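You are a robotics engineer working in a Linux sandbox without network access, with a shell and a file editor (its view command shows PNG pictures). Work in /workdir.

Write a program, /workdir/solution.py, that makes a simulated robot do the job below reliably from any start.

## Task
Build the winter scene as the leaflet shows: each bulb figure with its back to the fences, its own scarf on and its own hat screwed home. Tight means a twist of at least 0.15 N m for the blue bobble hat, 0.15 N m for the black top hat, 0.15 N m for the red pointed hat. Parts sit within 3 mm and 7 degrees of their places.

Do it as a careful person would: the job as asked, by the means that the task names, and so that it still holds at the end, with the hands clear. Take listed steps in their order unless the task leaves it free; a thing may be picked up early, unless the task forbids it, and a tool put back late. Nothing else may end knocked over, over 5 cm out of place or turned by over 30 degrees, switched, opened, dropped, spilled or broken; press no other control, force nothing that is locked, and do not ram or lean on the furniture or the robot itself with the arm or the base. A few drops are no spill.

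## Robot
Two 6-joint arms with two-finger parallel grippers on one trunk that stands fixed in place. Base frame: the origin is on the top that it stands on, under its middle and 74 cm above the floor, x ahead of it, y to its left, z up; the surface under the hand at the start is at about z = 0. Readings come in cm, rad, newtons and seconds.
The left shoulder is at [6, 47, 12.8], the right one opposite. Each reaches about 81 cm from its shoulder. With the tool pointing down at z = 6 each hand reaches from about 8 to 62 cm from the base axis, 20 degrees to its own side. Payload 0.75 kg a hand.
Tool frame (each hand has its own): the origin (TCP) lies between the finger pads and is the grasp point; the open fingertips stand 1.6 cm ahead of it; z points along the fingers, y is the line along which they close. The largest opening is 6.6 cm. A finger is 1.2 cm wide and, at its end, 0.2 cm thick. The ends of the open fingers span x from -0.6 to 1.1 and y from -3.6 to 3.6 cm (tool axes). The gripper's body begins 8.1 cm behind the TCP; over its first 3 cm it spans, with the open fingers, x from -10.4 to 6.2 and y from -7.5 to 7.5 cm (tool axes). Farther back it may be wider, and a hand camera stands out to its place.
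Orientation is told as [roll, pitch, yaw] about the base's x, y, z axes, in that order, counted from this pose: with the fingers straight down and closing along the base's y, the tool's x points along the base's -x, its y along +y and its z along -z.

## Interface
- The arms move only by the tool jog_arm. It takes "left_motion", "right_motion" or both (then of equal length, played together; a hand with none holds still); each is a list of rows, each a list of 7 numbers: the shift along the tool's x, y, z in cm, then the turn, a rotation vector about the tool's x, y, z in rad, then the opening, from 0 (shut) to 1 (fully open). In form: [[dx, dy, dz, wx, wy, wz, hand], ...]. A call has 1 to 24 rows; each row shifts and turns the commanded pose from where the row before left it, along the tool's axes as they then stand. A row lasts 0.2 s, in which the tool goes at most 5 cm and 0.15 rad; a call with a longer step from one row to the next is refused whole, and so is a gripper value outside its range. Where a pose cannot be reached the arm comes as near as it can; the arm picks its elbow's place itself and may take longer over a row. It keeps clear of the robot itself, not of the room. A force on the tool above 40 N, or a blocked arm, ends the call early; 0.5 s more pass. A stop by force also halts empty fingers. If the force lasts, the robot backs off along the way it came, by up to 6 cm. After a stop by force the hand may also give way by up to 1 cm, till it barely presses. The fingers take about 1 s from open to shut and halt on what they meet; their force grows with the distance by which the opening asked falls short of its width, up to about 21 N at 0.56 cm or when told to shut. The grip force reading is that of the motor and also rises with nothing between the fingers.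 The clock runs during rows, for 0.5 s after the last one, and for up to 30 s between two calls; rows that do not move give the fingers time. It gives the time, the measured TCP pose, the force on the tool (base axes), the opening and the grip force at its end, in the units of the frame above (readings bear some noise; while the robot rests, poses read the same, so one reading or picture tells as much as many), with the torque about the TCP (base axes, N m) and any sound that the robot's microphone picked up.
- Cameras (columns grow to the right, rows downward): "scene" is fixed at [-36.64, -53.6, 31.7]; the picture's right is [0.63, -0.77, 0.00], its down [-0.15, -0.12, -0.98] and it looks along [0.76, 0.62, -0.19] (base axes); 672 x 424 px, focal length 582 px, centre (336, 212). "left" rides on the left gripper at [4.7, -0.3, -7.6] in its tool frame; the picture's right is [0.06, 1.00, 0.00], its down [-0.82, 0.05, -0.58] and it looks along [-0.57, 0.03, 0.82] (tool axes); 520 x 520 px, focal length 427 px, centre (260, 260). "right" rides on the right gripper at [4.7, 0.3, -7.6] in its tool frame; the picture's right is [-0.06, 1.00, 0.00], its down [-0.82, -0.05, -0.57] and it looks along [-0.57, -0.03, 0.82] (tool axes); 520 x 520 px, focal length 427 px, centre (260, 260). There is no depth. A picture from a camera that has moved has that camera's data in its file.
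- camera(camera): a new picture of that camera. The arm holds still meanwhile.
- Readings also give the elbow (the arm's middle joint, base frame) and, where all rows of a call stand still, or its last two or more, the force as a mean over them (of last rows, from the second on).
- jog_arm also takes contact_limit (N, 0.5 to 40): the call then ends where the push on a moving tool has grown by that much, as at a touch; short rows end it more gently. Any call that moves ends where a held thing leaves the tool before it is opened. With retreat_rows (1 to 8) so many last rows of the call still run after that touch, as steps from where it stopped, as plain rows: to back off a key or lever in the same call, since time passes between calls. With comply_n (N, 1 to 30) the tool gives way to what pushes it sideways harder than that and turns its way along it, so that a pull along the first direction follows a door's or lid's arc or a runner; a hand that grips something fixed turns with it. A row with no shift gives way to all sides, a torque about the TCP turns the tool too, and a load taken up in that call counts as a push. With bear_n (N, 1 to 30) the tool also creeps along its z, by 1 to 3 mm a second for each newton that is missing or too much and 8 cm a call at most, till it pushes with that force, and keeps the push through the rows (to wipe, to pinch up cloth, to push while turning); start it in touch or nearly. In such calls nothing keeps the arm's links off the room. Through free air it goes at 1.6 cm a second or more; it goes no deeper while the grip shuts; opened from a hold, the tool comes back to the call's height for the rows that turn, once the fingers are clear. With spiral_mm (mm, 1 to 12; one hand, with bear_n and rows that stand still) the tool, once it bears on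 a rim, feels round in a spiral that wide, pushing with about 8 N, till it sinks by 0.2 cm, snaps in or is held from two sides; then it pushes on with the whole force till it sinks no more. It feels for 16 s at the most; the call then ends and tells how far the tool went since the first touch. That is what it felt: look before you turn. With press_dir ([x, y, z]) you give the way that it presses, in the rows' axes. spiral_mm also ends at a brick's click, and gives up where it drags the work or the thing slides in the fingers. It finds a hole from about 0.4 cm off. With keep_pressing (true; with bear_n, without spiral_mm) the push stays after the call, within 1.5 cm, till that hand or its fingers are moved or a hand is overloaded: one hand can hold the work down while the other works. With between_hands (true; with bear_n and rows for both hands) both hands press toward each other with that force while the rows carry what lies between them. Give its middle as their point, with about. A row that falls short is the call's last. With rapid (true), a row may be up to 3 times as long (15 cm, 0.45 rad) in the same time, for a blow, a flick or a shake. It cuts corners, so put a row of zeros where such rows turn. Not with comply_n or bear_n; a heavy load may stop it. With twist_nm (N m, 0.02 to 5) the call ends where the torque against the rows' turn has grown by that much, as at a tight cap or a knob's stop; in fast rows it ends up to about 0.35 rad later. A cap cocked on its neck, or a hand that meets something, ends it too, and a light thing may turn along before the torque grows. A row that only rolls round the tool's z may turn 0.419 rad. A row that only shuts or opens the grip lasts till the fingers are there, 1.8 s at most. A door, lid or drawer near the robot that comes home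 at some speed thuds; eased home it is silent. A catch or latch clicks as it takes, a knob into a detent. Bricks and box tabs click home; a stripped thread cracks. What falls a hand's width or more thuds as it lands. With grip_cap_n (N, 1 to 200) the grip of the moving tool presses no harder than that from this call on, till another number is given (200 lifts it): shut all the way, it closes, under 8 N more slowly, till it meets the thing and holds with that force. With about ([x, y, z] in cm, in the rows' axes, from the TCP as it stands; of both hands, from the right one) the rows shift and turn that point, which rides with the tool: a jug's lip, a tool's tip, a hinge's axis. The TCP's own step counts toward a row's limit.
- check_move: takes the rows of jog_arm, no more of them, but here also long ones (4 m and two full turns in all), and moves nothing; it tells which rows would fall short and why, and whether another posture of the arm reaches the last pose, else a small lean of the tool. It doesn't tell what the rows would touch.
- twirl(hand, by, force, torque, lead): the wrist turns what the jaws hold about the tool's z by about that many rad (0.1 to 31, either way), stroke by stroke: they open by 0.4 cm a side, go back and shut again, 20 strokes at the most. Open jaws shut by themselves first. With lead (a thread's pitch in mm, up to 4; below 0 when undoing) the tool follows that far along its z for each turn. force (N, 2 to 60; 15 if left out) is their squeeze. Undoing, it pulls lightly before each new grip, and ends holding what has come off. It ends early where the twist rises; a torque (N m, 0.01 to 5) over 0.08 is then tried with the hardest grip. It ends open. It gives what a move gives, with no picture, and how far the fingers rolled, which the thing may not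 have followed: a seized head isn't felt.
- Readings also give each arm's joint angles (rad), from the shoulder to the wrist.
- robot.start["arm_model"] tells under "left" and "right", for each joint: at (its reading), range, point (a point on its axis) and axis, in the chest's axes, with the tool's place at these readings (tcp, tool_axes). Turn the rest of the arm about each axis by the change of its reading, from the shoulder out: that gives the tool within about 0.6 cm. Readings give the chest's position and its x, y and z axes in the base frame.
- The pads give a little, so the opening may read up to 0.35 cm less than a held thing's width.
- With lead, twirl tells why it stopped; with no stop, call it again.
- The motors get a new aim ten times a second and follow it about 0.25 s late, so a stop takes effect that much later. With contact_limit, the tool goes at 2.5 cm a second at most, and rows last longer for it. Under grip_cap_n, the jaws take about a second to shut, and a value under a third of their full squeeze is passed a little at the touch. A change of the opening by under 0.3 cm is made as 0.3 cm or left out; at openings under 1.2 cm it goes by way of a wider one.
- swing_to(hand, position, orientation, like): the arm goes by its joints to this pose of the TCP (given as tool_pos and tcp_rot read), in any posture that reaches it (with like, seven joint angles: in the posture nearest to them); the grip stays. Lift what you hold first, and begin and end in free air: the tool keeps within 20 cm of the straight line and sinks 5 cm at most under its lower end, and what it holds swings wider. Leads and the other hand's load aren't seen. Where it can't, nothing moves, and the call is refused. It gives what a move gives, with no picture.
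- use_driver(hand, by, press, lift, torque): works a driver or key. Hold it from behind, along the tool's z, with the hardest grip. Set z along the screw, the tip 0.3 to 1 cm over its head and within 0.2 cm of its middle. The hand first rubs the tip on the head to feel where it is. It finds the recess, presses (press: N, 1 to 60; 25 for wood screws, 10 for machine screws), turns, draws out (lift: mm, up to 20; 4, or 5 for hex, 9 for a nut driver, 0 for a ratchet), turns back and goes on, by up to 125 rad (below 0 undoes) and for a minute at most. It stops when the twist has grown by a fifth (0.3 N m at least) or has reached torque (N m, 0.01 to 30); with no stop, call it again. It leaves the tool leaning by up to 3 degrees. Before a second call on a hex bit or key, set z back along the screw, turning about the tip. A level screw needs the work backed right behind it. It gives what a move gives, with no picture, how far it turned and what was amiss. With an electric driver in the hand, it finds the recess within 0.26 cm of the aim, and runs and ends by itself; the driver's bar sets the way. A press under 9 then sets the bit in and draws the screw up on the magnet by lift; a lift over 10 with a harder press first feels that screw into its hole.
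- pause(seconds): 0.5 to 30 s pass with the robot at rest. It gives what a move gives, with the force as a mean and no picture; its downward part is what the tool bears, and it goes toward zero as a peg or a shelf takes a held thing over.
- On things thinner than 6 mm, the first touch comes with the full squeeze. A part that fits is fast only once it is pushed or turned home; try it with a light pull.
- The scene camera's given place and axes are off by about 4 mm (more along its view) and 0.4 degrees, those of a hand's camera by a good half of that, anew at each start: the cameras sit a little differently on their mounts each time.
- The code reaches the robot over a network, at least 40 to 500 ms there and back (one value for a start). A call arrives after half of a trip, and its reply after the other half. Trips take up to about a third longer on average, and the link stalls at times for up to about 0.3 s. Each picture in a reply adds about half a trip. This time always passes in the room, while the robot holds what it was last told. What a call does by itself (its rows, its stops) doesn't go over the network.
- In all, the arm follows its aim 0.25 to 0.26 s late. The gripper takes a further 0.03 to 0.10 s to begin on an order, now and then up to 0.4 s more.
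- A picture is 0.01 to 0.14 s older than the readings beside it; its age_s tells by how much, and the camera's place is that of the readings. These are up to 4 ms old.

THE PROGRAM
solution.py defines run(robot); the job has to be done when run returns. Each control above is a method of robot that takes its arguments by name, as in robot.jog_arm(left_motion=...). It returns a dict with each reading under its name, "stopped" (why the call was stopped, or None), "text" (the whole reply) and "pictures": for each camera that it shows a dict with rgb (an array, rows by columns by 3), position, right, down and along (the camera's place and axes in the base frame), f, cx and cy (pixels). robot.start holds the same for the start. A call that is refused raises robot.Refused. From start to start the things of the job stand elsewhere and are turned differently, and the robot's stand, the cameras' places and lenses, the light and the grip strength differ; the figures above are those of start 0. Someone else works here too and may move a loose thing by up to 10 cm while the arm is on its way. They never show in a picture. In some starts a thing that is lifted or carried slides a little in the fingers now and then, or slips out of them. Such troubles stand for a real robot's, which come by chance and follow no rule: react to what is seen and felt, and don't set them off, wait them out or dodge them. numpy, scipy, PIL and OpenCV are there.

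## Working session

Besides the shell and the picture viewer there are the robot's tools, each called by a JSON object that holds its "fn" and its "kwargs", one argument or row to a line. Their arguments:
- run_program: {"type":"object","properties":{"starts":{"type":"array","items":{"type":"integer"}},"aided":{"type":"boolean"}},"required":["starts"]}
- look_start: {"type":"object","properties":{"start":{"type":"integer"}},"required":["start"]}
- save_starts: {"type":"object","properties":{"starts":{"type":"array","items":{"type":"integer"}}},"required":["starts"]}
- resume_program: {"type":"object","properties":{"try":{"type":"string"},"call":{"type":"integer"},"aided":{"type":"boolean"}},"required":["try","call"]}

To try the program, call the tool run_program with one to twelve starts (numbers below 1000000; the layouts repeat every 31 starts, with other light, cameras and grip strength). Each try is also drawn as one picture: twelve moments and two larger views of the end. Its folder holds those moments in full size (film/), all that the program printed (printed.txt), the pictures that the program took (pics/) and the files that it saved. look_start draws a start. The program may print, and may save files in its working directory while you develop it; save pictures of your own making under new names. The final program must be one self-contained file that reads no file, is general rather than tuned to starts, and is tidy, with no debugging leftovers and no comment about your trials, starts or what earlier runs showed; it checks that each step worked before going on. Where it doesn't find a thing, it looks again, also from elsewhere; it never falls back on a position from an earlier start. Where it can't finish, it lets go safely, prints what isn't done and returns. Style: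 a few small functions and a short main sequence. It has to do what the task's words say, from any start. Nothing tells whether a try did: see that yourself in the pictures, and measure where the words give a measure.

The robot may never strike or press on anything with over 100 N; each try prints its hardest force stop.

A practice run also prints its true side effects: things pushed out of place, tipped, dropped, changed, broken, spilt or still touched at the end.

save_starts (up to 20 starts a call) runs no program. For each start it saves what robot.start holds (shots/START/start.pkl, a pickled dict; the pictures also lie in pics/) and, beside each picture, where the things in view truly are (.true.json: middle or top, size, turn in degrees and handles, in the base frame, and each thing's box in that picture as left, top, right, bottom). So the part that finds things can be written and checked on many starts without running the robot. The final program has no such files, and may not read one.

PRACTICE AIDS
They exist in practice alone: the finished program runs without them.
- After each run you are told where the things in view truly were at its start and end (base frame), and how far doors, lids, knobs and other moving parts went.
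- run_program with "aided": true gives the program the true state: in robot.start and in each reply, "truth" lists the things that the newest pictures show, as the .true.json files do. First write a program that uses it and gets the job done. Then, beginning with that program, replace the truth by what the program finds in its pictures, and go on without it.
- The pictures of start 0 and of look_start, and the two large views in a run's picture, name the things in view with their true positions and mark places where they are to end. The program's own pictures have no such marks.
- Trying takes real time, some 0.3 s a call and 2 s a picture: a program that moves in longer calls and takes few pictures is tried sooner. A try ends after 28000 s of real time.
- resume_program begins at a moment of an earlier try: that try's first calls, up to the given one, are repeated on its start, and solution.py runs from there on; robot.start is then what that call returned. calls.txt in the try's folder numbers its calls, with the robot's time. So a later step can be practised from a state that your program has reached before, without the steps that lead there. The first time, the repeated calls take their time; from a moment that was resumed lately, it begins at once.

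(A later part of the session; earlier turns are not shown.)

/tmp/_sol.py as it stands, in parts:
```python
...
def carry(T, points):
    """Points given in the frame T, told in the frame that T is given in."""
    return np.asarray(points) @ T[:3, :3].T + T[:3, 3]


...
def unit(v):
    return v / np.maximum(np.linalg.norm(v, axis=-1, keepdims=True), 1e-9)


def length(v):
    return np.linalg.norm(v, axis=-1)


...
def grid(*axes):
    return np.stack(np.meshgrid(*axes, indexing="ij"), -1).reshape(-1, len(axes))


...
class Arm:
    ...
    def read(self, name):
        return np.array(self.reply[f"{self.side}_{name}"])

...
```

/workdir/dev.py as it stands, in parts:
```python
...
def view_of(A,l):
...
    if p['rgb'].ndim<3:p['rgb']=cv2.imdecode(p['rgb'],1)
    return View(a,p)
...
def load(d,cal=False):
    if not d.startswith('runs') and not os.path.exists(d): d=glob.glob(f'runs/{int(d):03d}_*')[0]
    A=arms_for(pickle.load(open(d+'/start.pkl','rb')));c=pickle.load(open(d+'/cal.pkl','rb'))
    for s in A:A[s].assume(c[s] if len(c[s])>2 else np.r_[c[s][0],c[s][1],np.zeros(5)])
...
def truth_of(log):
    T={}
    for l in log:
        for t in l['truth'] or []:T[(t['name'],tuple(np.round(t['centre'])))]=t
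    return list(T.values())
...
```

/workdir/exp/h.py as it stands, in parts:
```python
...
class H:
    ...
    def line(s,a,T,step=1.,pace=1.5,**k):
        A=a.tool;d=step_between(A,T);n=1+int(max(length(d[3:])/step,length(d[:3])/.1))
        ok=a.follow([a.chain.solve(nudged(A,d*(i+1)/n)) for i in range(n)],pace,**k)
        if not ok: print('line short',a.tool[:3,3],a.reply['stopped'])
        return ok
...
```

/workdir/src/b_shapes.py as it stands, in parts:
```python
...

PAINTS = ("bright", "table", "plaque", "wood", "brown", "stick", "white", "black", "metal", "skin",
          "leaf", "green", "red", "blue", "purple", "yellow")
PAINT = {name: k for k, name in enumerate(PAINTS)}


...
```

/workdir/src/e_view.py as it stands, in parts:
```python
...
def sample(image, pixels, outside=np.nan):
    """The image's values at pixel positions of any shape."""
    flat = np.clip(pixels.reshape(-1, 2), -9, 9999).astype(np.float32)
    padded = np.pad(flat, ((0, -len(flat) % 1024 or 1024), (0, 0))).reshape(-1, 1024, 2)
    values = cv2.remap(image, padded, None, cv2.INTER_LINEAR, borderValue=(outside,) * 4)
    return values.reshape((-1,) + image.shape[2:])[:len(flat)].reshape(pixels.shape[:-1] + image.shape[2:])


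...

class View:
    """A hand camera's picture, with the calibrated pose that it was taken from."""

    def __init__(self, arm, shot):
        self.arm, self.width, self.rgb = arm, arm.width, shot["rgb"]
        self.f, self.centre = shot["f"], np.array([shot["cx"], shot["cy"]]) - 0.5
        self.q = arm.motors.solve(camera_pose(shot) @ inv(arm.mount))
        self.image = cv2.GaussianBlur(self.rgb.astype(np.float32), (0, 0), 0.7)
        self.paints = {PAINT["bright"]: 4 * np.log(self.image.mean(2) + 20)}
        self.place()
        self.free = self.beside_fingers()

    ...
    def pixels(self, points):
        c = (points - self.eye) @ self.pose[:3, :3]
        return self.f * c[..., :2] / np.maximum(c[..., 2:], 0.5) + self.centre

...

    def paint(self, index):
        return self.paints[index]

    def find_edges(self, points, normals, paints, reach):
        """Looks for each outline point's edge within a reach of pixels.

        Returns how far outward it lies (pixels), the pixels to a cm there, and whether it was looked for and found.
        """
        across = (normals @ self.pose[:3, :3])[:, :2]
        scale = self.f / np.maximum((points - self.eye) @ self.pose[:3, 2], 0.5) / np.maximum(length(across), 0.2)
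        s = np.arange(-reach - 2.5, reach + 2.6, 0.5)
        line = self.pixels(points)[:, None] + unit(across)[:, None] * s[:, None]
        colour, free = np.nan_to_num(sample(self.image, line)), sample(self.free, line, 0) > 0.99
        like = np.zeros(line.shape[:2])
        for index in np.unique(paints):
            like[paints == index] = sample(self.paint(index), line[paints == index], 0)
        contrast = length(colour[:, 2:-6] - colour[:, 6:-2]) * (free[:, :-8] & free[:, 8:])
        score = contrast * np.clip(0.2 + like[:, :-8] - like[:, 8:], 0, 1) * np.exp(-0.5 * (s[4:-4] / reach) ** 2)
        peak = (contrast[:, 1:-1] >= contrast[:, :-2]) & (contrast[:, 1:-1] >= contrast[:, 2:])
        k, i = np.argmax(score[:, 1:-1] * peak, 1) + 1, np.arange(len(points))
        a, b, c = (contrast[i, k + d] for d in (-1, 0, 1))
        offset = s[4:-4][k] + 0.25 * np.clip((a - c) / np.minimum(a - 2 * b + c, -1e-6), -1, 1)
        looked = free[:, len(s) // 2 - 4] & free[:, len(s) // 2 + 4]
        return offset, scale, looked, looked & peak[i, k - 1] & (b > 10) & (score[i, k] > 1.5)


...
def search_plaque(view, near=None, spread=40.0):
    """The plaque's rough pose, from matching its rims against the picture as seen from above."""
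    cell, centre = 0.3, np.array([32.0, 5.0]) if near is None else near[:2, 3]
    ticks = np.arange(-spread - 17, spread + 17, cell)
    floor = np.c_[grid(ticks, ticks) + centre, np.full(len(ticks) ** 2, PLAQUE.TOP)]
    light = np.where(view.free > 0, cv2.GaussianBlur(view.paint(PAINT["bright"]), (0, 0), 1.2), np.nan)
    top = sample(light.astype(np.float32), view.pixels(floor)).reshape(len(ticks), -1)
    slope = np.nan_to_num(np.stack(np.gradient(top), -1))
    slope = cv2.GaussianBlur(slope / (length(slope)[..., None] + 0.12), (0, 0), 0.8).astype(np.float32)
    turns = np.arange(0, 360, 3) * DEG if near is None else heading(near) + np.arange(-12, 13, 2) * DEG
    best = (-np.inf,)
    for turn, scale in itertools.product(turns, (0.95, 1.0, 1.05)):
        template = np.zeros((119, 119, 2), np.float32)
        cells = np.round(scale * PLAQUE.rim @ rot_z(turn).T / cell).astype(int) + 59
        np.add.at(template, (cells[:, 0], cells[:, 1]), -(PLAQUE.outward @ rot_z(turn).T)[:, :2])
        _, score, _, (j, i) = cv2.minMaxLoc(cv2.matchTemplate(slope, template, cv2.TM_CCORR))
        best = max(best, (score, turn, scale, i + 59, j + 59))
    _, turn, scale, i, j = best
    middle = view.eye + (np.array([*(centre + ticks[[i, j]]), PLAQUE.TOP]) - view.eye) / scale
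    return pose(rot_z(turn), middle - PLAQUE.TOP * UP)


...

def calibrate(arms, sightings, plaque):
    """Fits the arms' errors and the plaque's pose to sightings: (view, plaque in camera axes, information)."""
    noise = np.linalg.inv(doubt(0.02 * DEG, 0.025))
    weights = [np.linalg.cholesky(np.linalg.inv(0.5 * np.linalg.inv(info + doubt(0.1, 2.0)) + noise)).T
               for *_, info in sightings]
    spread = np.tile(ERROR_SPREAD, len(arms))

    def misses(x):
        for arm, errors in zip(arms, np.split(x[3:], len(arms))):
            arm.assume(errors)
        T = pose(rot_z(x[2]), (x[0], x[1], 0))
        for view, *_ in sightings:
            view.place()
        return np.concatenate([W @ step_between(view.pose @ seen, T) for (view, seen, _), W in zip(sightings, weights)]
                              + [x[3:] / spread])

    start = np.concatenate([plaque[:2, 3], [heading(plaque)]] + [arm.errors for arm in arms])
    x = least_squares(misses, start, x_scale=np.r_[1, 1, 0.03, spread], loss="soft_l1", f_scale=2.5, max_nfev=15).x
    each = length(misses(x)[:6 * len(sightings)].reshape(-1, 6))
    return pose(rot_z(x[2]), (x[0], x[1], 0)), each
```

```bash
cd /workdir && cat dev.py exp/h.py exp/t4.py exp/c1.py exp/dbg.py
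```

```text
import glob,pickle,sys,time,json,os
import numpy as np
src=''.join(open(f).read() for f in sorted(glob.glob('/workdir/src/[a-y]_*.py')))
open('/tmp/_sol.py','w').write(src)
exec(compile(src,'/tmp/_sol.py','exec'))
from mont import mont
np.set_printoptions(precision=2,suppress=True,linewidth=170)
class Fake:
    def __init__(s,start): s.start=start
def arms_for(start):
    r=Fake(start);return {s:Arm(r,s) for s in('left','right')}
def view_of(A,l):
    a=A[l['side']];a.reply=l['read'];p=dict(l['pic'])
    if p['rgb'].ndim<3:p['rgb']=cv2.imdecode(p['rgb'],1)
    return View(a,p)
def draw(view,pieces,scale=1,im=None,col=(0,255,0),hide=True):
    if im is None: im=cv2.resize(view.rgb[:,:,::-1],None,fx=scale,fy=scale,interpolation=cv2.INTER_CUBIC)
    for shape,T in pieces:
        P,N,_=shape.outline(carry(inv(T),view.eye));W=carry(T,P)
        ok=~hidden(view.eye,W+.12*N@T[:3,:3].T,[(shape,T)]) if hide and shape is not PLAQUE else np.ones(len(W),bool)
        ok&=(W-view.eye)@view.pose[:3,2]>.5
        for u in ((view.pixels(W[ok])+.5)*scale).astype(int):
            if 0<=u[0]<im.shape[1] and 0<=u[1]<im.shape[0]: im[u[1]:u[1]+1+(scale>1),u[0]:u[0]+1+(scale>1)]=col
    return im
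def calib_log(A,log,verbose=True):
    S=[];pl=None
    for l in log:
        v=view_of(A,l);t=time.time();f=sight_plaque(v,pl)
        if f is None:
            if verbose:print('miss')
            continue
        S.append((v,inv(v.pose)@f.pose,f.information));t1=time.time()
        pl,each=calibrate(list(A.values()),S,f.pose if pl is None else pl)
        if verbose:print(l['side'],f.count,round(f.support,2),pl[:2,3],round(heading(pl)/DEG,2),each.max().round(1),round(t1-t,1),round(time.time()-t1,1))
    if verbose:
        for a in A.values():print(a.offsets/DEG,a.mount_error[:3]/DEG,a.mount_error[3:])
    return pl
def load(d,cal=False):
    if not d.startswith('runs') and not os.path.exists(d): d=glob.glob(f'runs/{int(d):03d}_*')[0]
    A=arms_for(pickle.load(open(d+'/start.pkl','rb')));c=pickle.load(open(d+'/cal.pkl','rb'))
    for s in A:A[s].assume(c[s] if len(c[s])>2 else np.r_[c[s][0],c[s][1],np.zeros(5)])
    return A,[l for l in pickle.load(open(d+'/log.pkl','rb')) if cal or l['tag']!='cal'],c
def other(A,l):
    o=A['left' if l['side']=='right' else 'right'];o.reply=l['other'];return o
def ortho(v,T,ru,rv,ppc=50,gam=.6,step=1):
    us=np.arange(ru[0],ru[1],1/ppc);vs=np.arange(rv[1],rv[0],-1/ppc)
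    P=np.zeros((len(vs),len(us),3));P[...,0]=us[None];P[...,2]=vs[:,None]
    u=v.pixels(carry(T,P)).astype(np.float32)
    im=cv2.remap(np.clip((v.rgb[:,:,::-1]/255.)**gam*255,0,255).astype(np.uint8),u,None,cv2.INTER_CUBIC)
    for u in np.arange(np.ceil(ru[0]),ru[1],step):
        x=int((u-ru[0])*ppc);im[::4,min(x,im.shape[1]-1)]=(255,0,255);cv2.putText(im,'%g'%u,(x+2,12),0,.4,(0,0,255))
    for u in np.arange(np.ceil(rv[0]),rv[1],step):
        x=int((rv[1]-u)*ppc);im[min(x,im.shape[0]-1),::4]=(255,0,255);cv2.putText(im,'%g'%u,(2,x-2),0,.4,(0,0,255))
    return im
def facing(v,p):
    d=p-v.eye;return pose(rot_z(np.arctan2(d[1],d[0])-np.pi/2),p)
class Kin:
    """kinematic stand-in"""
    def __init__(s,start):
        s.start=start;s.T={};s.r={k:v for k,v in start.items() if k not in('pictures','arm_model')};s.r['stopped']=None;s.r['text']='';s.calls=0;s.rows=0
        f=Fake(start);s.A={k:Arm(f,k) for k in('left','right')}
        for k,a in s.A.items():s.T[k]=a.read_pose()
    def jog_arm(s,left_motion=None,right_motion=None,**k):
        s.calls+=1
        for side,rows in(('left',left_motion),('right',right_motion)):
            if rows is None:continue
            for r in rows:
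                assert length(r[:3])<=5 and(length(r[3:6])<=.15 or (length(r[3:5])<1e-9 and abs(r[5])<=.419)),r
                s.T[side]=nudged(s.T[side],np.r_[r[3:6],r[:3]]);s.r[side+'_grip_width']=r[6]*6.6;s.rows+=1
            s.r[side+'_tool_pos']=s.T[side][:3,3].copy();s.r[side+'_tcp_rot']=Rotation.from_matrix(s.T[side][:3,:3]@FINGERS_DOWN).as_euler('xyz')
        return dict(s.r)
    def camera(s,camera):
        C=s.T[camera]@s.A[camera].mount;p=dict(s.start['pictures'][camera]);p.update(position=C[:3,3],right=C[:3,0],down=C[:3,1],along=C[:3,2])
        return dict(pictures={camera:p},truth=[])

def truth_of(log):
    T={}
    for l in log:
        for t in l['truth'] or []:T[(t['name'],tuple(np.round(t['centre'])))]=t
    return list(T.values())
SH={'penguin':PENGUIN,'snowman':SNOWMAN,'elf':ELF,'tree':TREE,'fence':FENCE,'yellow scarf':scarf('yellow'),'red scarf':scarf('red'),'purple':scarf('purple'),'bobble':BOBBLE_HAT,'top hat':TOP_HAT,'pointed':POINTED_HAT,'figure b':FIGURE_BOARD,'hat board':HAT_BOARD,'leaflet':LEAFLET}
def true_things(log,c):
    TT=truth_of(log);t=[t for t in TT if 'plaque' in t['name']][0]
    G=c['plaque']@inv(pose(rot_z(t['yaw']*DEG),[*t['centre'][:2],0]));out=[]
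    for t in TT:
        for k,sh in SH.items():
            if k in t['name']:out.append((k,sh,G@pose(rot_z(t['yaw']*DEG),t['centre'])@shift(*-sh.middle),t))
    return out

import pickle,sys,os,time
class H:
    def __init__(s,robot,cal=True):
        sys.stdout=open('out.txt','w',buffering=1);np.set_printoptions(precision=2,suppress=True,linewidth=170)
        s.robot=robot;s.L,s.R=Arm(robot,'left'),Arm(robot,'right');s.log=[];s.T={}
        s.key=os.getcwd().split('_start')[-1]
        s.note(robot.start)
        pickle.dump(dict(robot.start),open('start.pkl','wb'))
        s.park(s.L);s.park(s.R)
        f=f'/workdir/cal/{s.key}.pkl'
        if os.path.exists(f):
            c=pickle.load(open(f,'rb'));s.plaque=c['plaque']
            for a in(s.L,s.R):a.assume(c[a.side])
        else:
            s.cal();c={a.side:a.errors for a in(s.L,s.R)};c['plaque']=s.plaque;pickle.dump(c,open(f,'wb'))
        pickle.dump(c,open('cal.pkl','wb'))
    def note(s,r):
        for t in r.get('truth',[]):
            n=t['name']
            if 'tree' in n or 'fence' in n:
                k=[k for k in s.T if k.startswith(n)];d=[np.linalg.norm(np.array(s.T[j]['centre'])-t['centre']) for j in k]
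                n=k[int(np.argmin(d))] if k and(min(d)<3 or len(k)==2) else n+str(len(k))
            s.T[n]=t
    def t(s,w,k=0):
        return [s.T[n] for n in sorted(s.T) if w in n][k]
    def c(s,w,k=0): return np.array(s.t(w,k)['centre'])
    def park(s,a,z=28): s.go(a,[26,38 if a is s.L else -38,z],hand_axes(0))
    def go(s,a,p,Rm=None,**k):
        T=p if Rm is None else pose(Rm,p)
        q=a.reach(T)
        if q is None: print('no',T[:3,3],a.chain.solve(T));return False
        ok=a.follow([q],**k)
        if not ok: print('short',T[:3,3],a.reply['stopped'],a.reply['text'][-200:])
        return ok
    def line(s,a,T,step=1.,pace=1.5,**k):
        A=a.tool;d=step_between(A,T);n=1+int(max(length(d[3:])/step,length(d[:3])/.1))
        ok=a.follow([a.chain.solve(nudged(A,d*(i+1)/n)) for i in range(n)],pace,**k)
        if not ok: print('line short',a.tool[:3,3],a.reply['stopped'])
        return ok
    def strip(s,r): return {k:v for k,v in r.items() if k not in('truth','text','pictures')}
    def pic(s,a,tag):
        r=s.robot.camera(camera=a.side);s.note(r);o=s.R if a is s.L else s.L
        s.log.append(dict(tag=tag,side=a.side,pic=r['pictures'][a.side],truth=r.get('truth'),read=s.strip(a.reply),other=s.strip(o.reply)))
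        return View(a,r['pictures'][a.side])
    def view(s,a,t,dist,Rm,tag,row=200):
        d=unit(np.array([-.57,0,.82])+np.array([-.82,0,-.57])*(row-260)/427)
        if s.go(a,np.array(t)-Rm@(d*dist+[4.7,0,-7.6]),Rm,still=2):return s.pic(a,tag)
    def cal(s):
        pl=s.c('plaque');S=[];s.plaque=None
        for a,g in((s.L,1),(s.R,-1)):
            for yaw,pitch,dx,dy,d in((0,20,0,0,30),(-60,-10,0,0,30),(-90,20,-3,0,30),(-130,10,0,0,30),(-30,30,3,0,28),(-70,-35,0,0,34),(60,25,0,3,30),(-90,-20,0,0,30),(140,10,0,3,30),(-40,0,0,0,36),(-100,-35,0,0,34)):
                v=s.view(a,pl+[dx,dy*g,0],d,hand_axes(g*yaw*DEG,pitch*DEG),'cal')
                f=v and sight_plaque(v,s.plaque)
                if f:
                    S.append((v,inv(v.pose)@f.pose,f.information))
                    s.plaque,each=calibrate([s.L,s.R],S,f.pose if s.plaque is None else s.plaque)
            s.park(a)
        print('cal',len(S),s.plaque[:2,3],heading(s.plaque)/DEG,pl,s.t('plaque')['yaw'],each)
        for a in(s.L,s.R):print(a.errors/ERROR_SPREAD)
    def pick(s,a,T,w=6.6,up=6,lift=8,cap=200):
        a.set_opening(w);pre=T@shift(z=-up)
        s.go(a,shift(z=max(0,24-pre[2,3]))@pre);s.line(a,T@shift(z=-2.5),pace=3,step=3)
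        a.settle(T@shift(z=-2.5),T);s.line(a,T,.7)
        print('at',step_between(T,a.tool)[3:],step_between(T,a.tool)[:3]/DEG)
        a.set_opening(0,grip_cap_n=cap);print('grip',a.width,a.read('grip_force'),a.read('force'))
        s.line(a,shift(z=lift)@T,.7);print('lifted',a.width,a.read('force'))
    def done(s): pickle.dump(s.log,open('log.pkl','wb'))
class Scene:
    def __init__(s,robot):
        s.robot=robot;s.arms=[Arm(robot,'left'),Arm(robot,'right')];s.log=[];s.tag=''
        s.fixed=[(TRUNK,np.eye(4)),(Shape(box((15,70),70,(0,13)),box((52,80),70,(0,30)),box((-30,90),(66,70),(0,70)),spacing=5),np.eye(4))]
    def obstacles(s,arm,without=()):
        return s.fixed[:1 if without else 2]+[p for a in s.arms if a is not arm for p in a.pieces()]
    def picture(s,a):
        r=s.robot.camera(camera=a.side);o=[b for b in s.arms if b is not a][0]
        strip=lambda r:{k:v for k,v in r.items() if k not in('truth','text','pictures')}
        pic=dict(r['pictures'][a.side]);v=View(a,pic);pic['rgb']=cv2.imencode('.png',pic['rgb'])[1]
        s.log.append(dict(tag=s.tag,side=a.side,pic=pic,truth=r.get('truth'),read=strip(a.reply),other=strip(o.reply)))
        return v
def run(robot):
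    import pickle,sys,time
    sys.stdout=open('out.txt','w',buffering=1);np.set_printoptions(precision=2,suppress=True,linewidth=170)
    sc=Scene(robot);L,R=sc.arms;pickle.dump(dict(robot.start),open('start.pkl','wb'));t0=time.process_time()
    park(sc,R);plaque=None;S=[]
    for a,g in((L,1),(R,-1)):
        sc.tag='cal';seen=[]
        for k in range(8):
            v=look(sc,a,[32,5,0] if plaque is None else plaque[:3,3],(32,38) if plaque is not None else (38,),(65,50,75)[k%3]*DEG,seen,[1])
            if v is None:print('no view');continue
            seen.append(v);f=sight_plaque(v,plaque)
            print(k,v.eye,a.q,f and(f.count,round(f.support,2)),round(time.process_time()-t0,1))
            if f:
                S.append((v,inv(v.pose)@f.pose,f.information))
                plaque,each=calibrate(sc.arms,S,f.pose if plaque is None else plaque)
        sc.tag='survey'
        for x,y in((26,26),(48,26),(48,46),(26,46)) if g>0 else ((26,-12),(46,-12),(46,-32),(26,-32)):
            seen=[]
            for slope in(70,50):
                v=look(sc,a,[x,y,2],(34,40),slope*DEG,seen,[1])
                if v:seen.append(v);print(x,y,v.eye,round(time.process_time()-t0,1))
        sc.tag='leaflet';look(sc,a,[58,5,8],(46,),35*DEG,[],[1])
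        park(sc,a)
    c={a.side:(a.offsets,a.mount_error) for a in sc.arms};c['plaque']=plaque
    t=[t for l in sc.log for t in l['truth'] if 'plaque' in t['name']][-1]
    print('cal',len(S),plaque[:2,3]-t['centre'][:2],wrap(heading(plaque)/DEG-t['yaw'],360),each)
    pickle.dump(c,open('cal.pkl','wb'));pickle.dump(sc.log,open('log.pkl','wb'))
from dev import *
from collections import defaultdict
S=defaultdict(list)
for d in sorted(glob.glob('data/*')):
    A,log,c=load(d,True);V=[view_of(A,l) for l in log];TT=true_things(log,c);ref={}
    ring=np.r_[grid(np.arange(-17,18,2),(-10,10),(0,)),grid((-18,18),np.arange(-8,9,2),(0,))]
    for s in A:
        C=[]
        for v in V:
            if v.arm.side!=s:continue
            u=v.pixels(carry(c['plaque'],ring));C.append(sample(v.image,u)[sample(v.free,u,0)>.9])
        ref[s]=np.median(np.concatenate(C),0)
    print(d,ref)
    pieces=[(sh,T) for k,sh,T,t in TT]+[(PLAQUE,c['plaque'])]
    for v in V:
        for k,sh,T,t in TT+[('plaque',PLAQUE,c['plaque'],{'tilt':0})]:
            if t['tilt']>3 or length(T[:3,3]-v.eye)>50:continue
            P=carry(T,sh.points);N=sh.normals@T[:3,:3].T;u=v.pixels(P)
            ok=((unit(v.eye-P)*N).sum(1)>.6)&(sample(v.free,u,0)>.9)
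            if ok.sum()<5:continue
            ok[ok]=~hidden(v.eye,P[ok]+.15*N[ok],pieces)
            for p in np.unique(sh.paints[ok]):S[PAINTS[p],k].append(sample(v.image,u[ok&(sh.paints==p)])/ref[v.arm.side])
for k in sorted(S):
    x=np.log(np.concatenate(S[k])+.1);f=np.c_[x.mean(1),x[:,0]-x[:,1],x[:,2]-x[:,1]]
    print(k,len(x),np.median(f,0),np.diff(np.percentile(f,[25,75],axis=0),axis=0)[0]/1.35)

_jog=Arm.jog
def _j(s,steps,**k):
    q0=s.q;ok=_jog(s,steps,**k)
    if not ok:print('JOG',s.side,len(steps),k,'from',q0,'at',s.q,'|',s.reply['stopped'] or s.reply['text'].split('\n')[-3:])
    return ok
Arm.jog=_j
```

```bash
cd /workdir && sed -i 's/C.append(sample(v.image,u)\[/C.append(sample(v.image,u,0)[/; s/S\[PAINTS\[p\],k\].append(sample(v.image,u\[ok&(sh.paints==p)\])/S[PAINTS[p],k].append(sample(v.image,u[ok\&(sh.paints==p)],0)/' exp/c1.py && sed -i 's/c={a.side:(a.offsets,a.mount_error) for a in sc.arms}/c={a.side:a.errors for a in sc.arms}/' exp/t4.py && cp exp/c1.py /tmp/c1.py && time python3 -c "exec(open('exp/c1.py').read())"
```

```text
data/0 {'left': array([152.62, 163.33, 166.77], dtype=float32), 'right': array([126.61, 134.99, 139.46], dtype=float32)}
data/1 {'left': array([135.6 , 145.23, 146.67], dtype=float32), 'right': array([118.39, 130.47, 143.25], dtype=float32)}
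data/12 {'left': array([113.8 , 122.51, 122.94], dtype=float32), 'right': array([120.28, 125.2 , 124.11], dtype=float32)}
data/14 {'left': array([159.82, 162.24, 159.86], dtype=float32), 'right': array([147.36, 158.15, 158.48], dtype=float32)}
data/15 {'left': array([146.2 , 152.16, 150.43], dtype=float32), 'right': array([ 99.22, 100.07,  96.68], dtype=float32)}
data/16 {'left': array([146.42, 154.12, 154.92], dtype=float32), 'right': array([142.08, 150.11, 151.05], dtype=float32)}
data/2 {'left': array([142.02, 142.63, 133.82], dtype=float32), 'right': array([127.06, 134.12, 129.74], dtype=float32)}
data/3 {'left': array([139.91, 149.96, 147.77], dtype=float32), 'right': array([142.49, 148.5 , 145.1 ], dtype=float32)}
data/4 {'left': array([134.23, 139.73, 135.8 ], dtype=float32), 'right': array([132.22, 132.76, 130.34], dtype=float32)}
data/5 {'left': array([127.72, 135.5 , 134.71], dtype=float32), 'right': array([142.13, 153.55, 154.4 ], dtype=float32)}
data/6 {'left': array([139.2 , 151.79, 155.24], dtype=float32), 'right': array([155.07, 164.64, 166.17], dtype=float32)}
data/7 {'left': array([132.81, 154.01, 161.46], dtype=float32), 'right': array([132.39, 137.24, 135.68], dtype=float32)}
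data/8 {'left': array([138.43, 145.8 , 145.95], dtype=float32), 'right': array([127.13, 135.79, 136.2 ], dtype=float32)}
('black', 'elf') 538 [-1.44  0.09 -0.09] [0.59 0.07 0.08]
('black', 'penguin') 5298 [-1.64  0.05 -0.09] [0.96 0.11 0.18]
('black', 'snowman') 769 [-1.38  0.08 -0.09] [0.37 0.05 0.08]
('black', 'top hat') 3531 [-1.02  0.07 -0.02] [0.39 0.14 0.23]
('blue', 'bobble') 1938 [-0.53 -0.7   0.56] [0.24 0.22 0.05]
('brown', 'elf') 15 [-1.1   0.37 -0.97] [0.18 0.02 0.18]
('brown', 'snowman') 29 [-1.37  0.37 -0.92] [0.22 0.08 0.23]
('brown', 'tree') 156 [-1.28  0.36 -0.94] [0.34 0.07 0.16]
('green', 'elf') 2057 [-1.15 -1.07 -1.08] [0.25 0.45 0.22]
('leaf', 'tree') 14093 [-1.3  -0.96 -0.86] [0.33 0.33 0.29]
('metal', 'elf') 215 [-0.31  0.16 -0.09] [0.14 0.12 0.13]
('metal', 'penguin') 369 [-0.25  0.12 -0.2 ] [0.14 0.11 0.18]
('metal', 'snowman') 732 [-0.13  0.04 -0.04] [0.29 0.07 0.09]
('plaque', 'plaque') 18724 [ 0.48 -0.03  0.04] [0.14 0.01 0.01]
('purple', 'purple') 6208 [-0.53  0.54  0.77] [0.37 0.28 0.42]
('red', 'red scarf') 9701 [-0.78  1.26 -0.31] [0.45 0.43 0.16]
('red', 'top hat') 149 [-1.44  0.86 -0.67] [0.19 0.32 0.08]
('skin', 'elf') 1151 [-0.16  0.29 -0.28] [0.28 0.04 0.05]
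('stick', 'fence') 5755 [-0.37  0.17 -0.29] [0.44 0.07 0.16]
('white', 'bobble') 1139 [ 0.23  0.06 -0.03] [0.31 0.03 0.05]
('white', 'elf') 6 [-0.79  0.15 -0.48] [0.1  0.02 0.16]
('white', 'leaflet') 2333 [ 0.35  0.06 -0.05] [0.17 0.01 0.01]
('white', 'penguin') 54 [-0.68  0.24 -0.31] [0.34 0.11 0.31]
('white', 'snowman') 7571 [ 0.33  0.05 -0.03] [0.36 0.01 0.02]
('wood', 'figure b') 15797 [-0.01  0.21 -0.35] [0.28 0.05 0.1 ]
('wood', 'hat board') 17972 [ 0.18  0.2  -0.32] [0.18 0.02 0.05]
('yellow', 'yellow scarf') 4806 [-0.36  0.24 -1.53] [0.32 0.02 0.67]
real	0m16.539s
user	0m16.640s
sys	0m0.230s
```

View /workdir/start0/pics/000_scene.png

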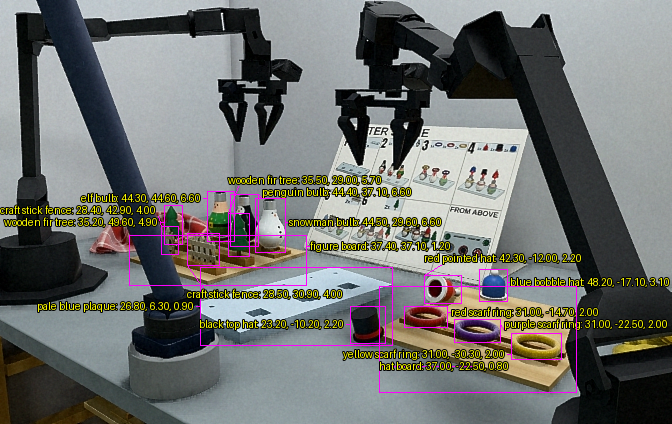

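```bash
cd /workdir && cat exp/o4.py mont.py && python3 - <<'E'
from dev import *
A,log,c=load('data/14')
V=[view_of(A,l) for l in log]
print([(l['side'],l['tag']) for l in log])
ims=[cv2.resize(v.rgb[:,:,::-1],(390,390),interpolation=cv2.INTER_AREA) for v in V[:15]]
cv2.imwrite('v/a.png',np.vstack([np.hstack(ims[i:i+5]) for i in(0,5,10)]))
for t in truth_of(log):print(t['name'],t['centre'],t['yaw'],t['tilt'])
E
```

```text
from dev import *
d=sys.argv[1]
log=[l for l in pickle.load(open(d+'/log.pkl','rb')) if l['tag']!='cal' or len(sys.argv)>2]
dec=lambda r:r if r.ndim==3 else cv2.imdecode(r,1)
mont([dec(l['pic']['rgb'])[::-1,::-1,::-1] for l in log],9,.4,'v/a.png',[f"{i} {l['tag']}" for i,l in enumerate(log)])
import sys,cv2,numpy as np
def mont(files,cols,scale,out,labels=None):
    ims=[]
    for i,f in enumerate(files):
        im=cv2.imread(f) if isinstance(f,str) else f.copy()
        im=cv2.resize(im,None,fx=scale,fy=scale,interpolation=cv2.INTER_AREA if scale<1 else cv2.INTER_CUBIC)
        if labels: cv2.putText(im,str(labels[i]),(5,18),0,0.6,(0,0,255),2)
        ims.append(im)
    h=max(i.shape[0] for i in ims);w=max(i.shape[1] for i in ims)
    rows=(len(ims)+cols-1)//cols
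    M=np.zeros((rows*h,cols*w,3),np.uint8)
    for k,im in enumerate(ims):
        M[k//cols*h:k//cols*h+im.shape[0],k%cols*w:k%cols*w+im.shape[1]]=im
    cv2.imwrite(out,M)
if __name__=='__main__':
    out,cols,scale=sys.argv[1],int(sys.argv[2]),float(sys.argv[3])
    fs=sys.argv[4:]
    mont(fs,cols,scale,out,[f.split('/')[-1][:-4] for f in fs])
[('left', 'survey'), ('left', 'survey'), ('left', 'survey'), ('left', 'survey'), ('left', 'survey'), ('left', 'survey'), ('left', 'survey'), ('left', 'survey'), ('left', 'leaflet'), ('right', 'survey'), ('right', 'survey'), ('right', 'survey'), ('right', 'survey'), ('right', 'survey'), ('right', 'survey'), ('right', 'survey'), ('right', 'survey'), ('right', 'leaflet')]
pale blue plaque [25.5, 17.2, 0.9] -179.0 0
penguin bulb [56.8, 47.9, 2.6] 72.0 104
yellow scarf ring [26.0, -25.3, 2.0] 90.0 0
snowman bulb [38.5, 34.9, 6.6] 0.0 0
red scarf ring [26.0, -9.7, 2.0] 90.0 0
elf bulb [57.0, 53.6, 2.6] 86.0 104
purple scarf ring [26.0, -17.5, 2.0] 90.0 0
wooden fir tree [35.6, 49.3, 5.7] 86.0 0
craft stick fence [22.6, 48.5, 4.0] -90.0 0
wooden fir tree [29.5, 34.5, 5.7] 90.0 0
craft stick fence [22.5, 36.5, 4.0] -90.0 0
blue bobble hat [42.9, -11.3, 3.1] 164.0 0
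black top hat [45.9, -26.0, 2.3] 117.0 18
red pointed hat [33.9, -9.4, 2.2] -160.0 109
figure board [31.6, 42.5, 1.2] -90.0 0Traceback (most recent call last):
  File "<stdin>", line 7, in <module>
KeyError: 'yaw'
```

View /workdir/v/a.png

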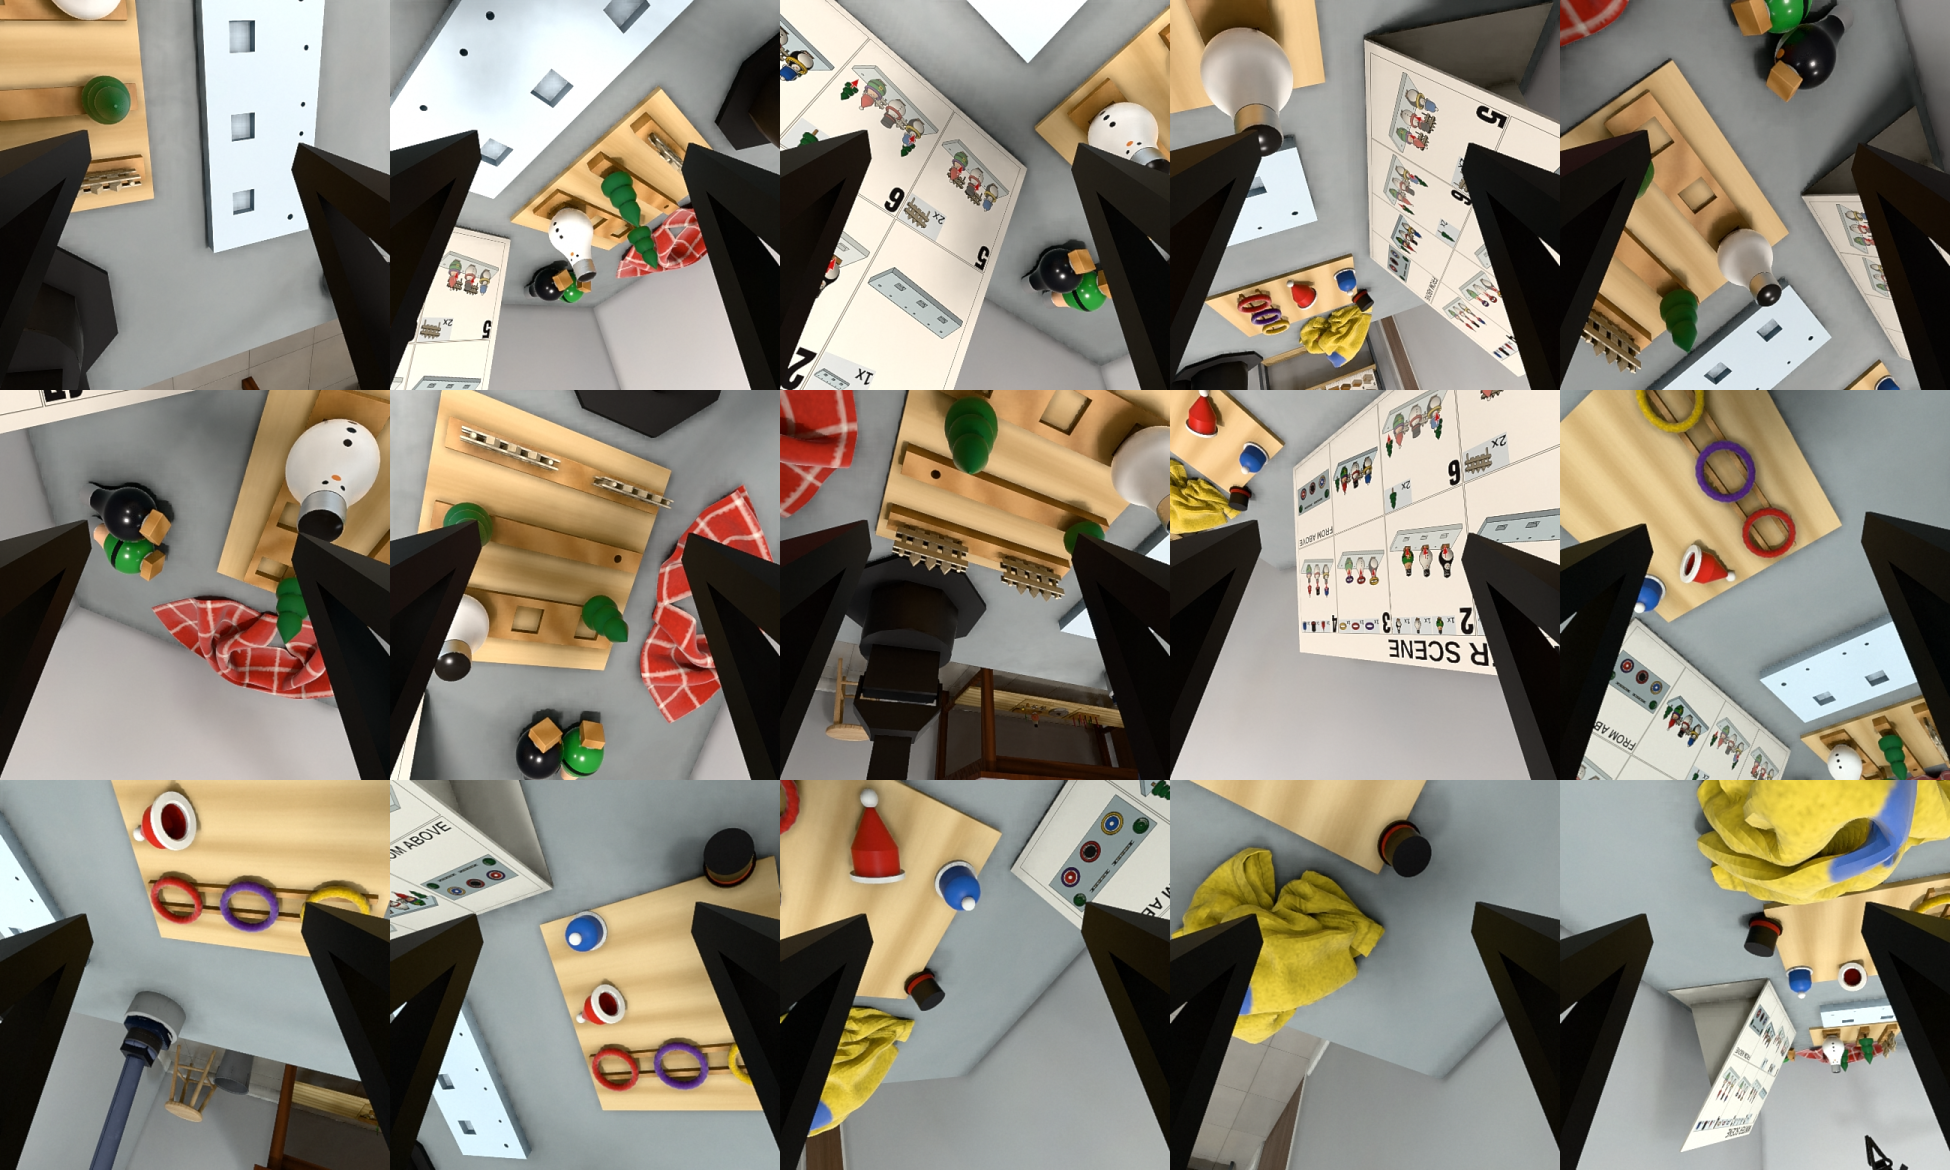

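```bash
cd /workdir && python3 - <<'E'
import re
s=open('src/b_shapes.py').read()
s=s.replace('''PAINTS = ("bright", "table", "plaque", "wood", "brown", "stick", "white", "black", "metal", "skin",
          "leaf", "green", "red", "blue", "purple", "yellow")
PAINT = {name: k for k, name in enumerate(PAINTS)}
''','''# Each paint beside the table's colour: least and most log lightness, log red / green, log blue / green, commonness.
PAINTS = {
    "table": (-0.7, 0.22, 0.0, 0.0, 8), "plaque": (0.1, 0.8, -0.035, 0.04, 2), "white": (-0.25, 0.8, 0.055, -0.035, 2),
    "black": (-2.4, -1.0, 0.05, -0.08, 2), "metal": (-0.9, 0.3, 0.09, -0.09, 0.5), "wood": (-0.4, 0.45, 0.2, -0.33, 3),
    "stick": (-1.1, 0.0, 0.17, -0.29, 1), "brown": (-1.5, -0.1, 0.34, -0.72, 1), "skin": (-0.6, 0.25, 0.29, -0.28, 0.3),
    "leaf": (-1.8, -0.6, -0.9, -0.85, 1), "green": (-1.6, -0.4, -1.05, -1.05, 1), "red": (-1.4, -0.1, 1.25, -0.3, 1),
    "blue": (-1.1, 0.0, -0.7, 0.56, 1), "purple": (-1.2, 0.0, 0.54, 0.77, 1), "yellow": (-0.9, 0.2, 0.24, -1.45, 1)}
PAINT = {name: k for k, name in enumerate([*PAINTS, "bright"])}
''')
open('src/b_shapes.py','w').write(s)
s=open('src/e_view.py').read()
s=s.replace('''class View:
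''','''def paint_odds(colours):
    """For colours told as multiples of the table's: the log odds of each paint, limited to a few units."""
    logs = np.log(colours + 0.1)
    light, tint = logs.mean(-1), logs[..., ::2] - logs[..., 1:2]
    grain = 0.018 + 0.008 / np.exp(light)
    densities = []
    for darkest, lightest, *hue, _ in PAINTS.values():
        depth, way = length(np.array(hue)), unit(np.array(hue))
        wide, long = grain + 0.07 * depth, grain + 0.2 * depth
        miss = (((light - np.clip(light, darkest, lightest)) / 0.15) ** 2 + ((tint @ way - depth) / long) ** 2
                + ((tint * tint).sum(-1) - (tint @ way) ** 2) / wide ** 2)
        densities.append((1 + miss / 8) ** -5.5 / (wide * long * (lightest - darkest + 0.3)))
    shares = np.array([paint[-1] for paint in PAINTS.values()])
    mixed = np.tensordot(shares / shares.sum(), densities, 1) + 0.3
    return np.clip(np.log(np.array(densities) / mixed + 1e-3), -2, 2).astype(np.float32)


class View:
''')
s=s.replace('''        self.paints = {PAINT["bright"]: 4 * np.log(self.image.mean(2) + 20)}
''','''        self.brightness, self.odds = 4 * np.log(self.image.mean(2) + 20), None
''')
s=s.replace('''    def paint(self, index):
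        return self.paints[index]
''','''    def paint(self, index, pixels):
        """How much the picture looks like this paint at these pixels; 0 where it tells nothing."""
        if index == PAINT["bright"]:
            return sample(self.brightness, pixels, 0)
        if self.odds is None:
            small, free = (cv2.resize(m, None, fx=0.5, fy=0.5, interpolation=cv2.INTER_AREA) for m in (self.image, self.free))
            colours = small / self.arm.table_colour
            colours[small.max(2) > 248] *= (self.arm.table_colour / self.arm.table_colour.mean()) ** 0.5
            self.odds = paint_odds(colours) * free
        return sample(self.odds[index], pixels / 2 - 0.25, 0)
''')
s=s.replace("sample(self.paint(index), line[paints == index], 0)","self.paint(index, line[paints == index])")
s=s.replace('view.paint(PAINT["bright"])','view.brightness')
s=s.replace('''def calibrate(''','''def table_colour(views, plaque):
    """The colour of the table round the plaque, in these pictures."""
    around = carry(plaque, np.r_[grid(np.arange(-17, 18, 2), (-10, 10), (0,)), grid((-18, 18), np.arange(-8, 9, 2), (0,))])
    colours = np.concatenate([sample(v.image, v.pixels(around), 0)[sample(v.free, v.pixels(around), 0) > 0.9] for v in views])
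    return np.median(colours[np.ptp(colours, axis=1) < 0.25 * colours.max(1)], 0)


def calibrate(''')
open('src/e_view.py','w').write(s)
s=open('dev.py').read()
s=s.replace("    return A,[l for l in pickle.load(open(d+'/log.pkl','rb')) if cal or l['tag']!='cal'],c","""    log=pickle.load(open(d+'/log.pkl','rb'))
    for s in A:
        V=[view_of(A,l) for l in log if l['side']==s and l['tag']=='cal']
        A[s].table_colour=c[s+'_col'] if s+'_col' in c else table_colour(V,c['plaque']) if V else np.array([135,143,143.])
    return A,[l for l in log if cal or l['tag']!='cal'],c""")
s=s.replace("    TT=truth_of(log);","    TT=[t for t in truth_of(log) if 'yaw' in t];")
open('dev.py','w').write(s)
E
cat > exp/c2.py <<'E'
from dev import *
A,log,c=load(sys.argv[1]);V=[view_of(A,l) for l in log]
col=np.array([(128,128,128),(255,220,180),(255,255,255),(0,0,0),(90,90,140),(110,190,230),(40,110,140),(0,60,140),(170,170,255),(0,110,0),(0,255,0),(0,0,255),(255,0,0),(200,0,160),(0,255,255)],np.uint8)
ims=[]
for k in map(int,sys.argv[2:]):
    v=V[k];t=time.time();v.paint(0,np.zeros((1,2)));print(time.time()-t)
    lab=col[v.odds.argmax(0)];lab[v.odds.max(0)<.2]=(255,0,255)
    ims.append(np.vstack([cv2.resize(v.rgb[:,:,::-1],(330,330),interpolation=cv2.INTER_AREA),cv2.resize(lab,(330,330),interpolation=0)]))
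cv2.imwrite('v/a.png',np.hstack(ims))
E
cp exp/c2.py _c.py; python3 _c.py data/14 1 5 7 10 12
```

```text
0.04220700263977051
0.03415036201477051
0.0354459285736084
0.0358889102935791
0.033629417419433594
```

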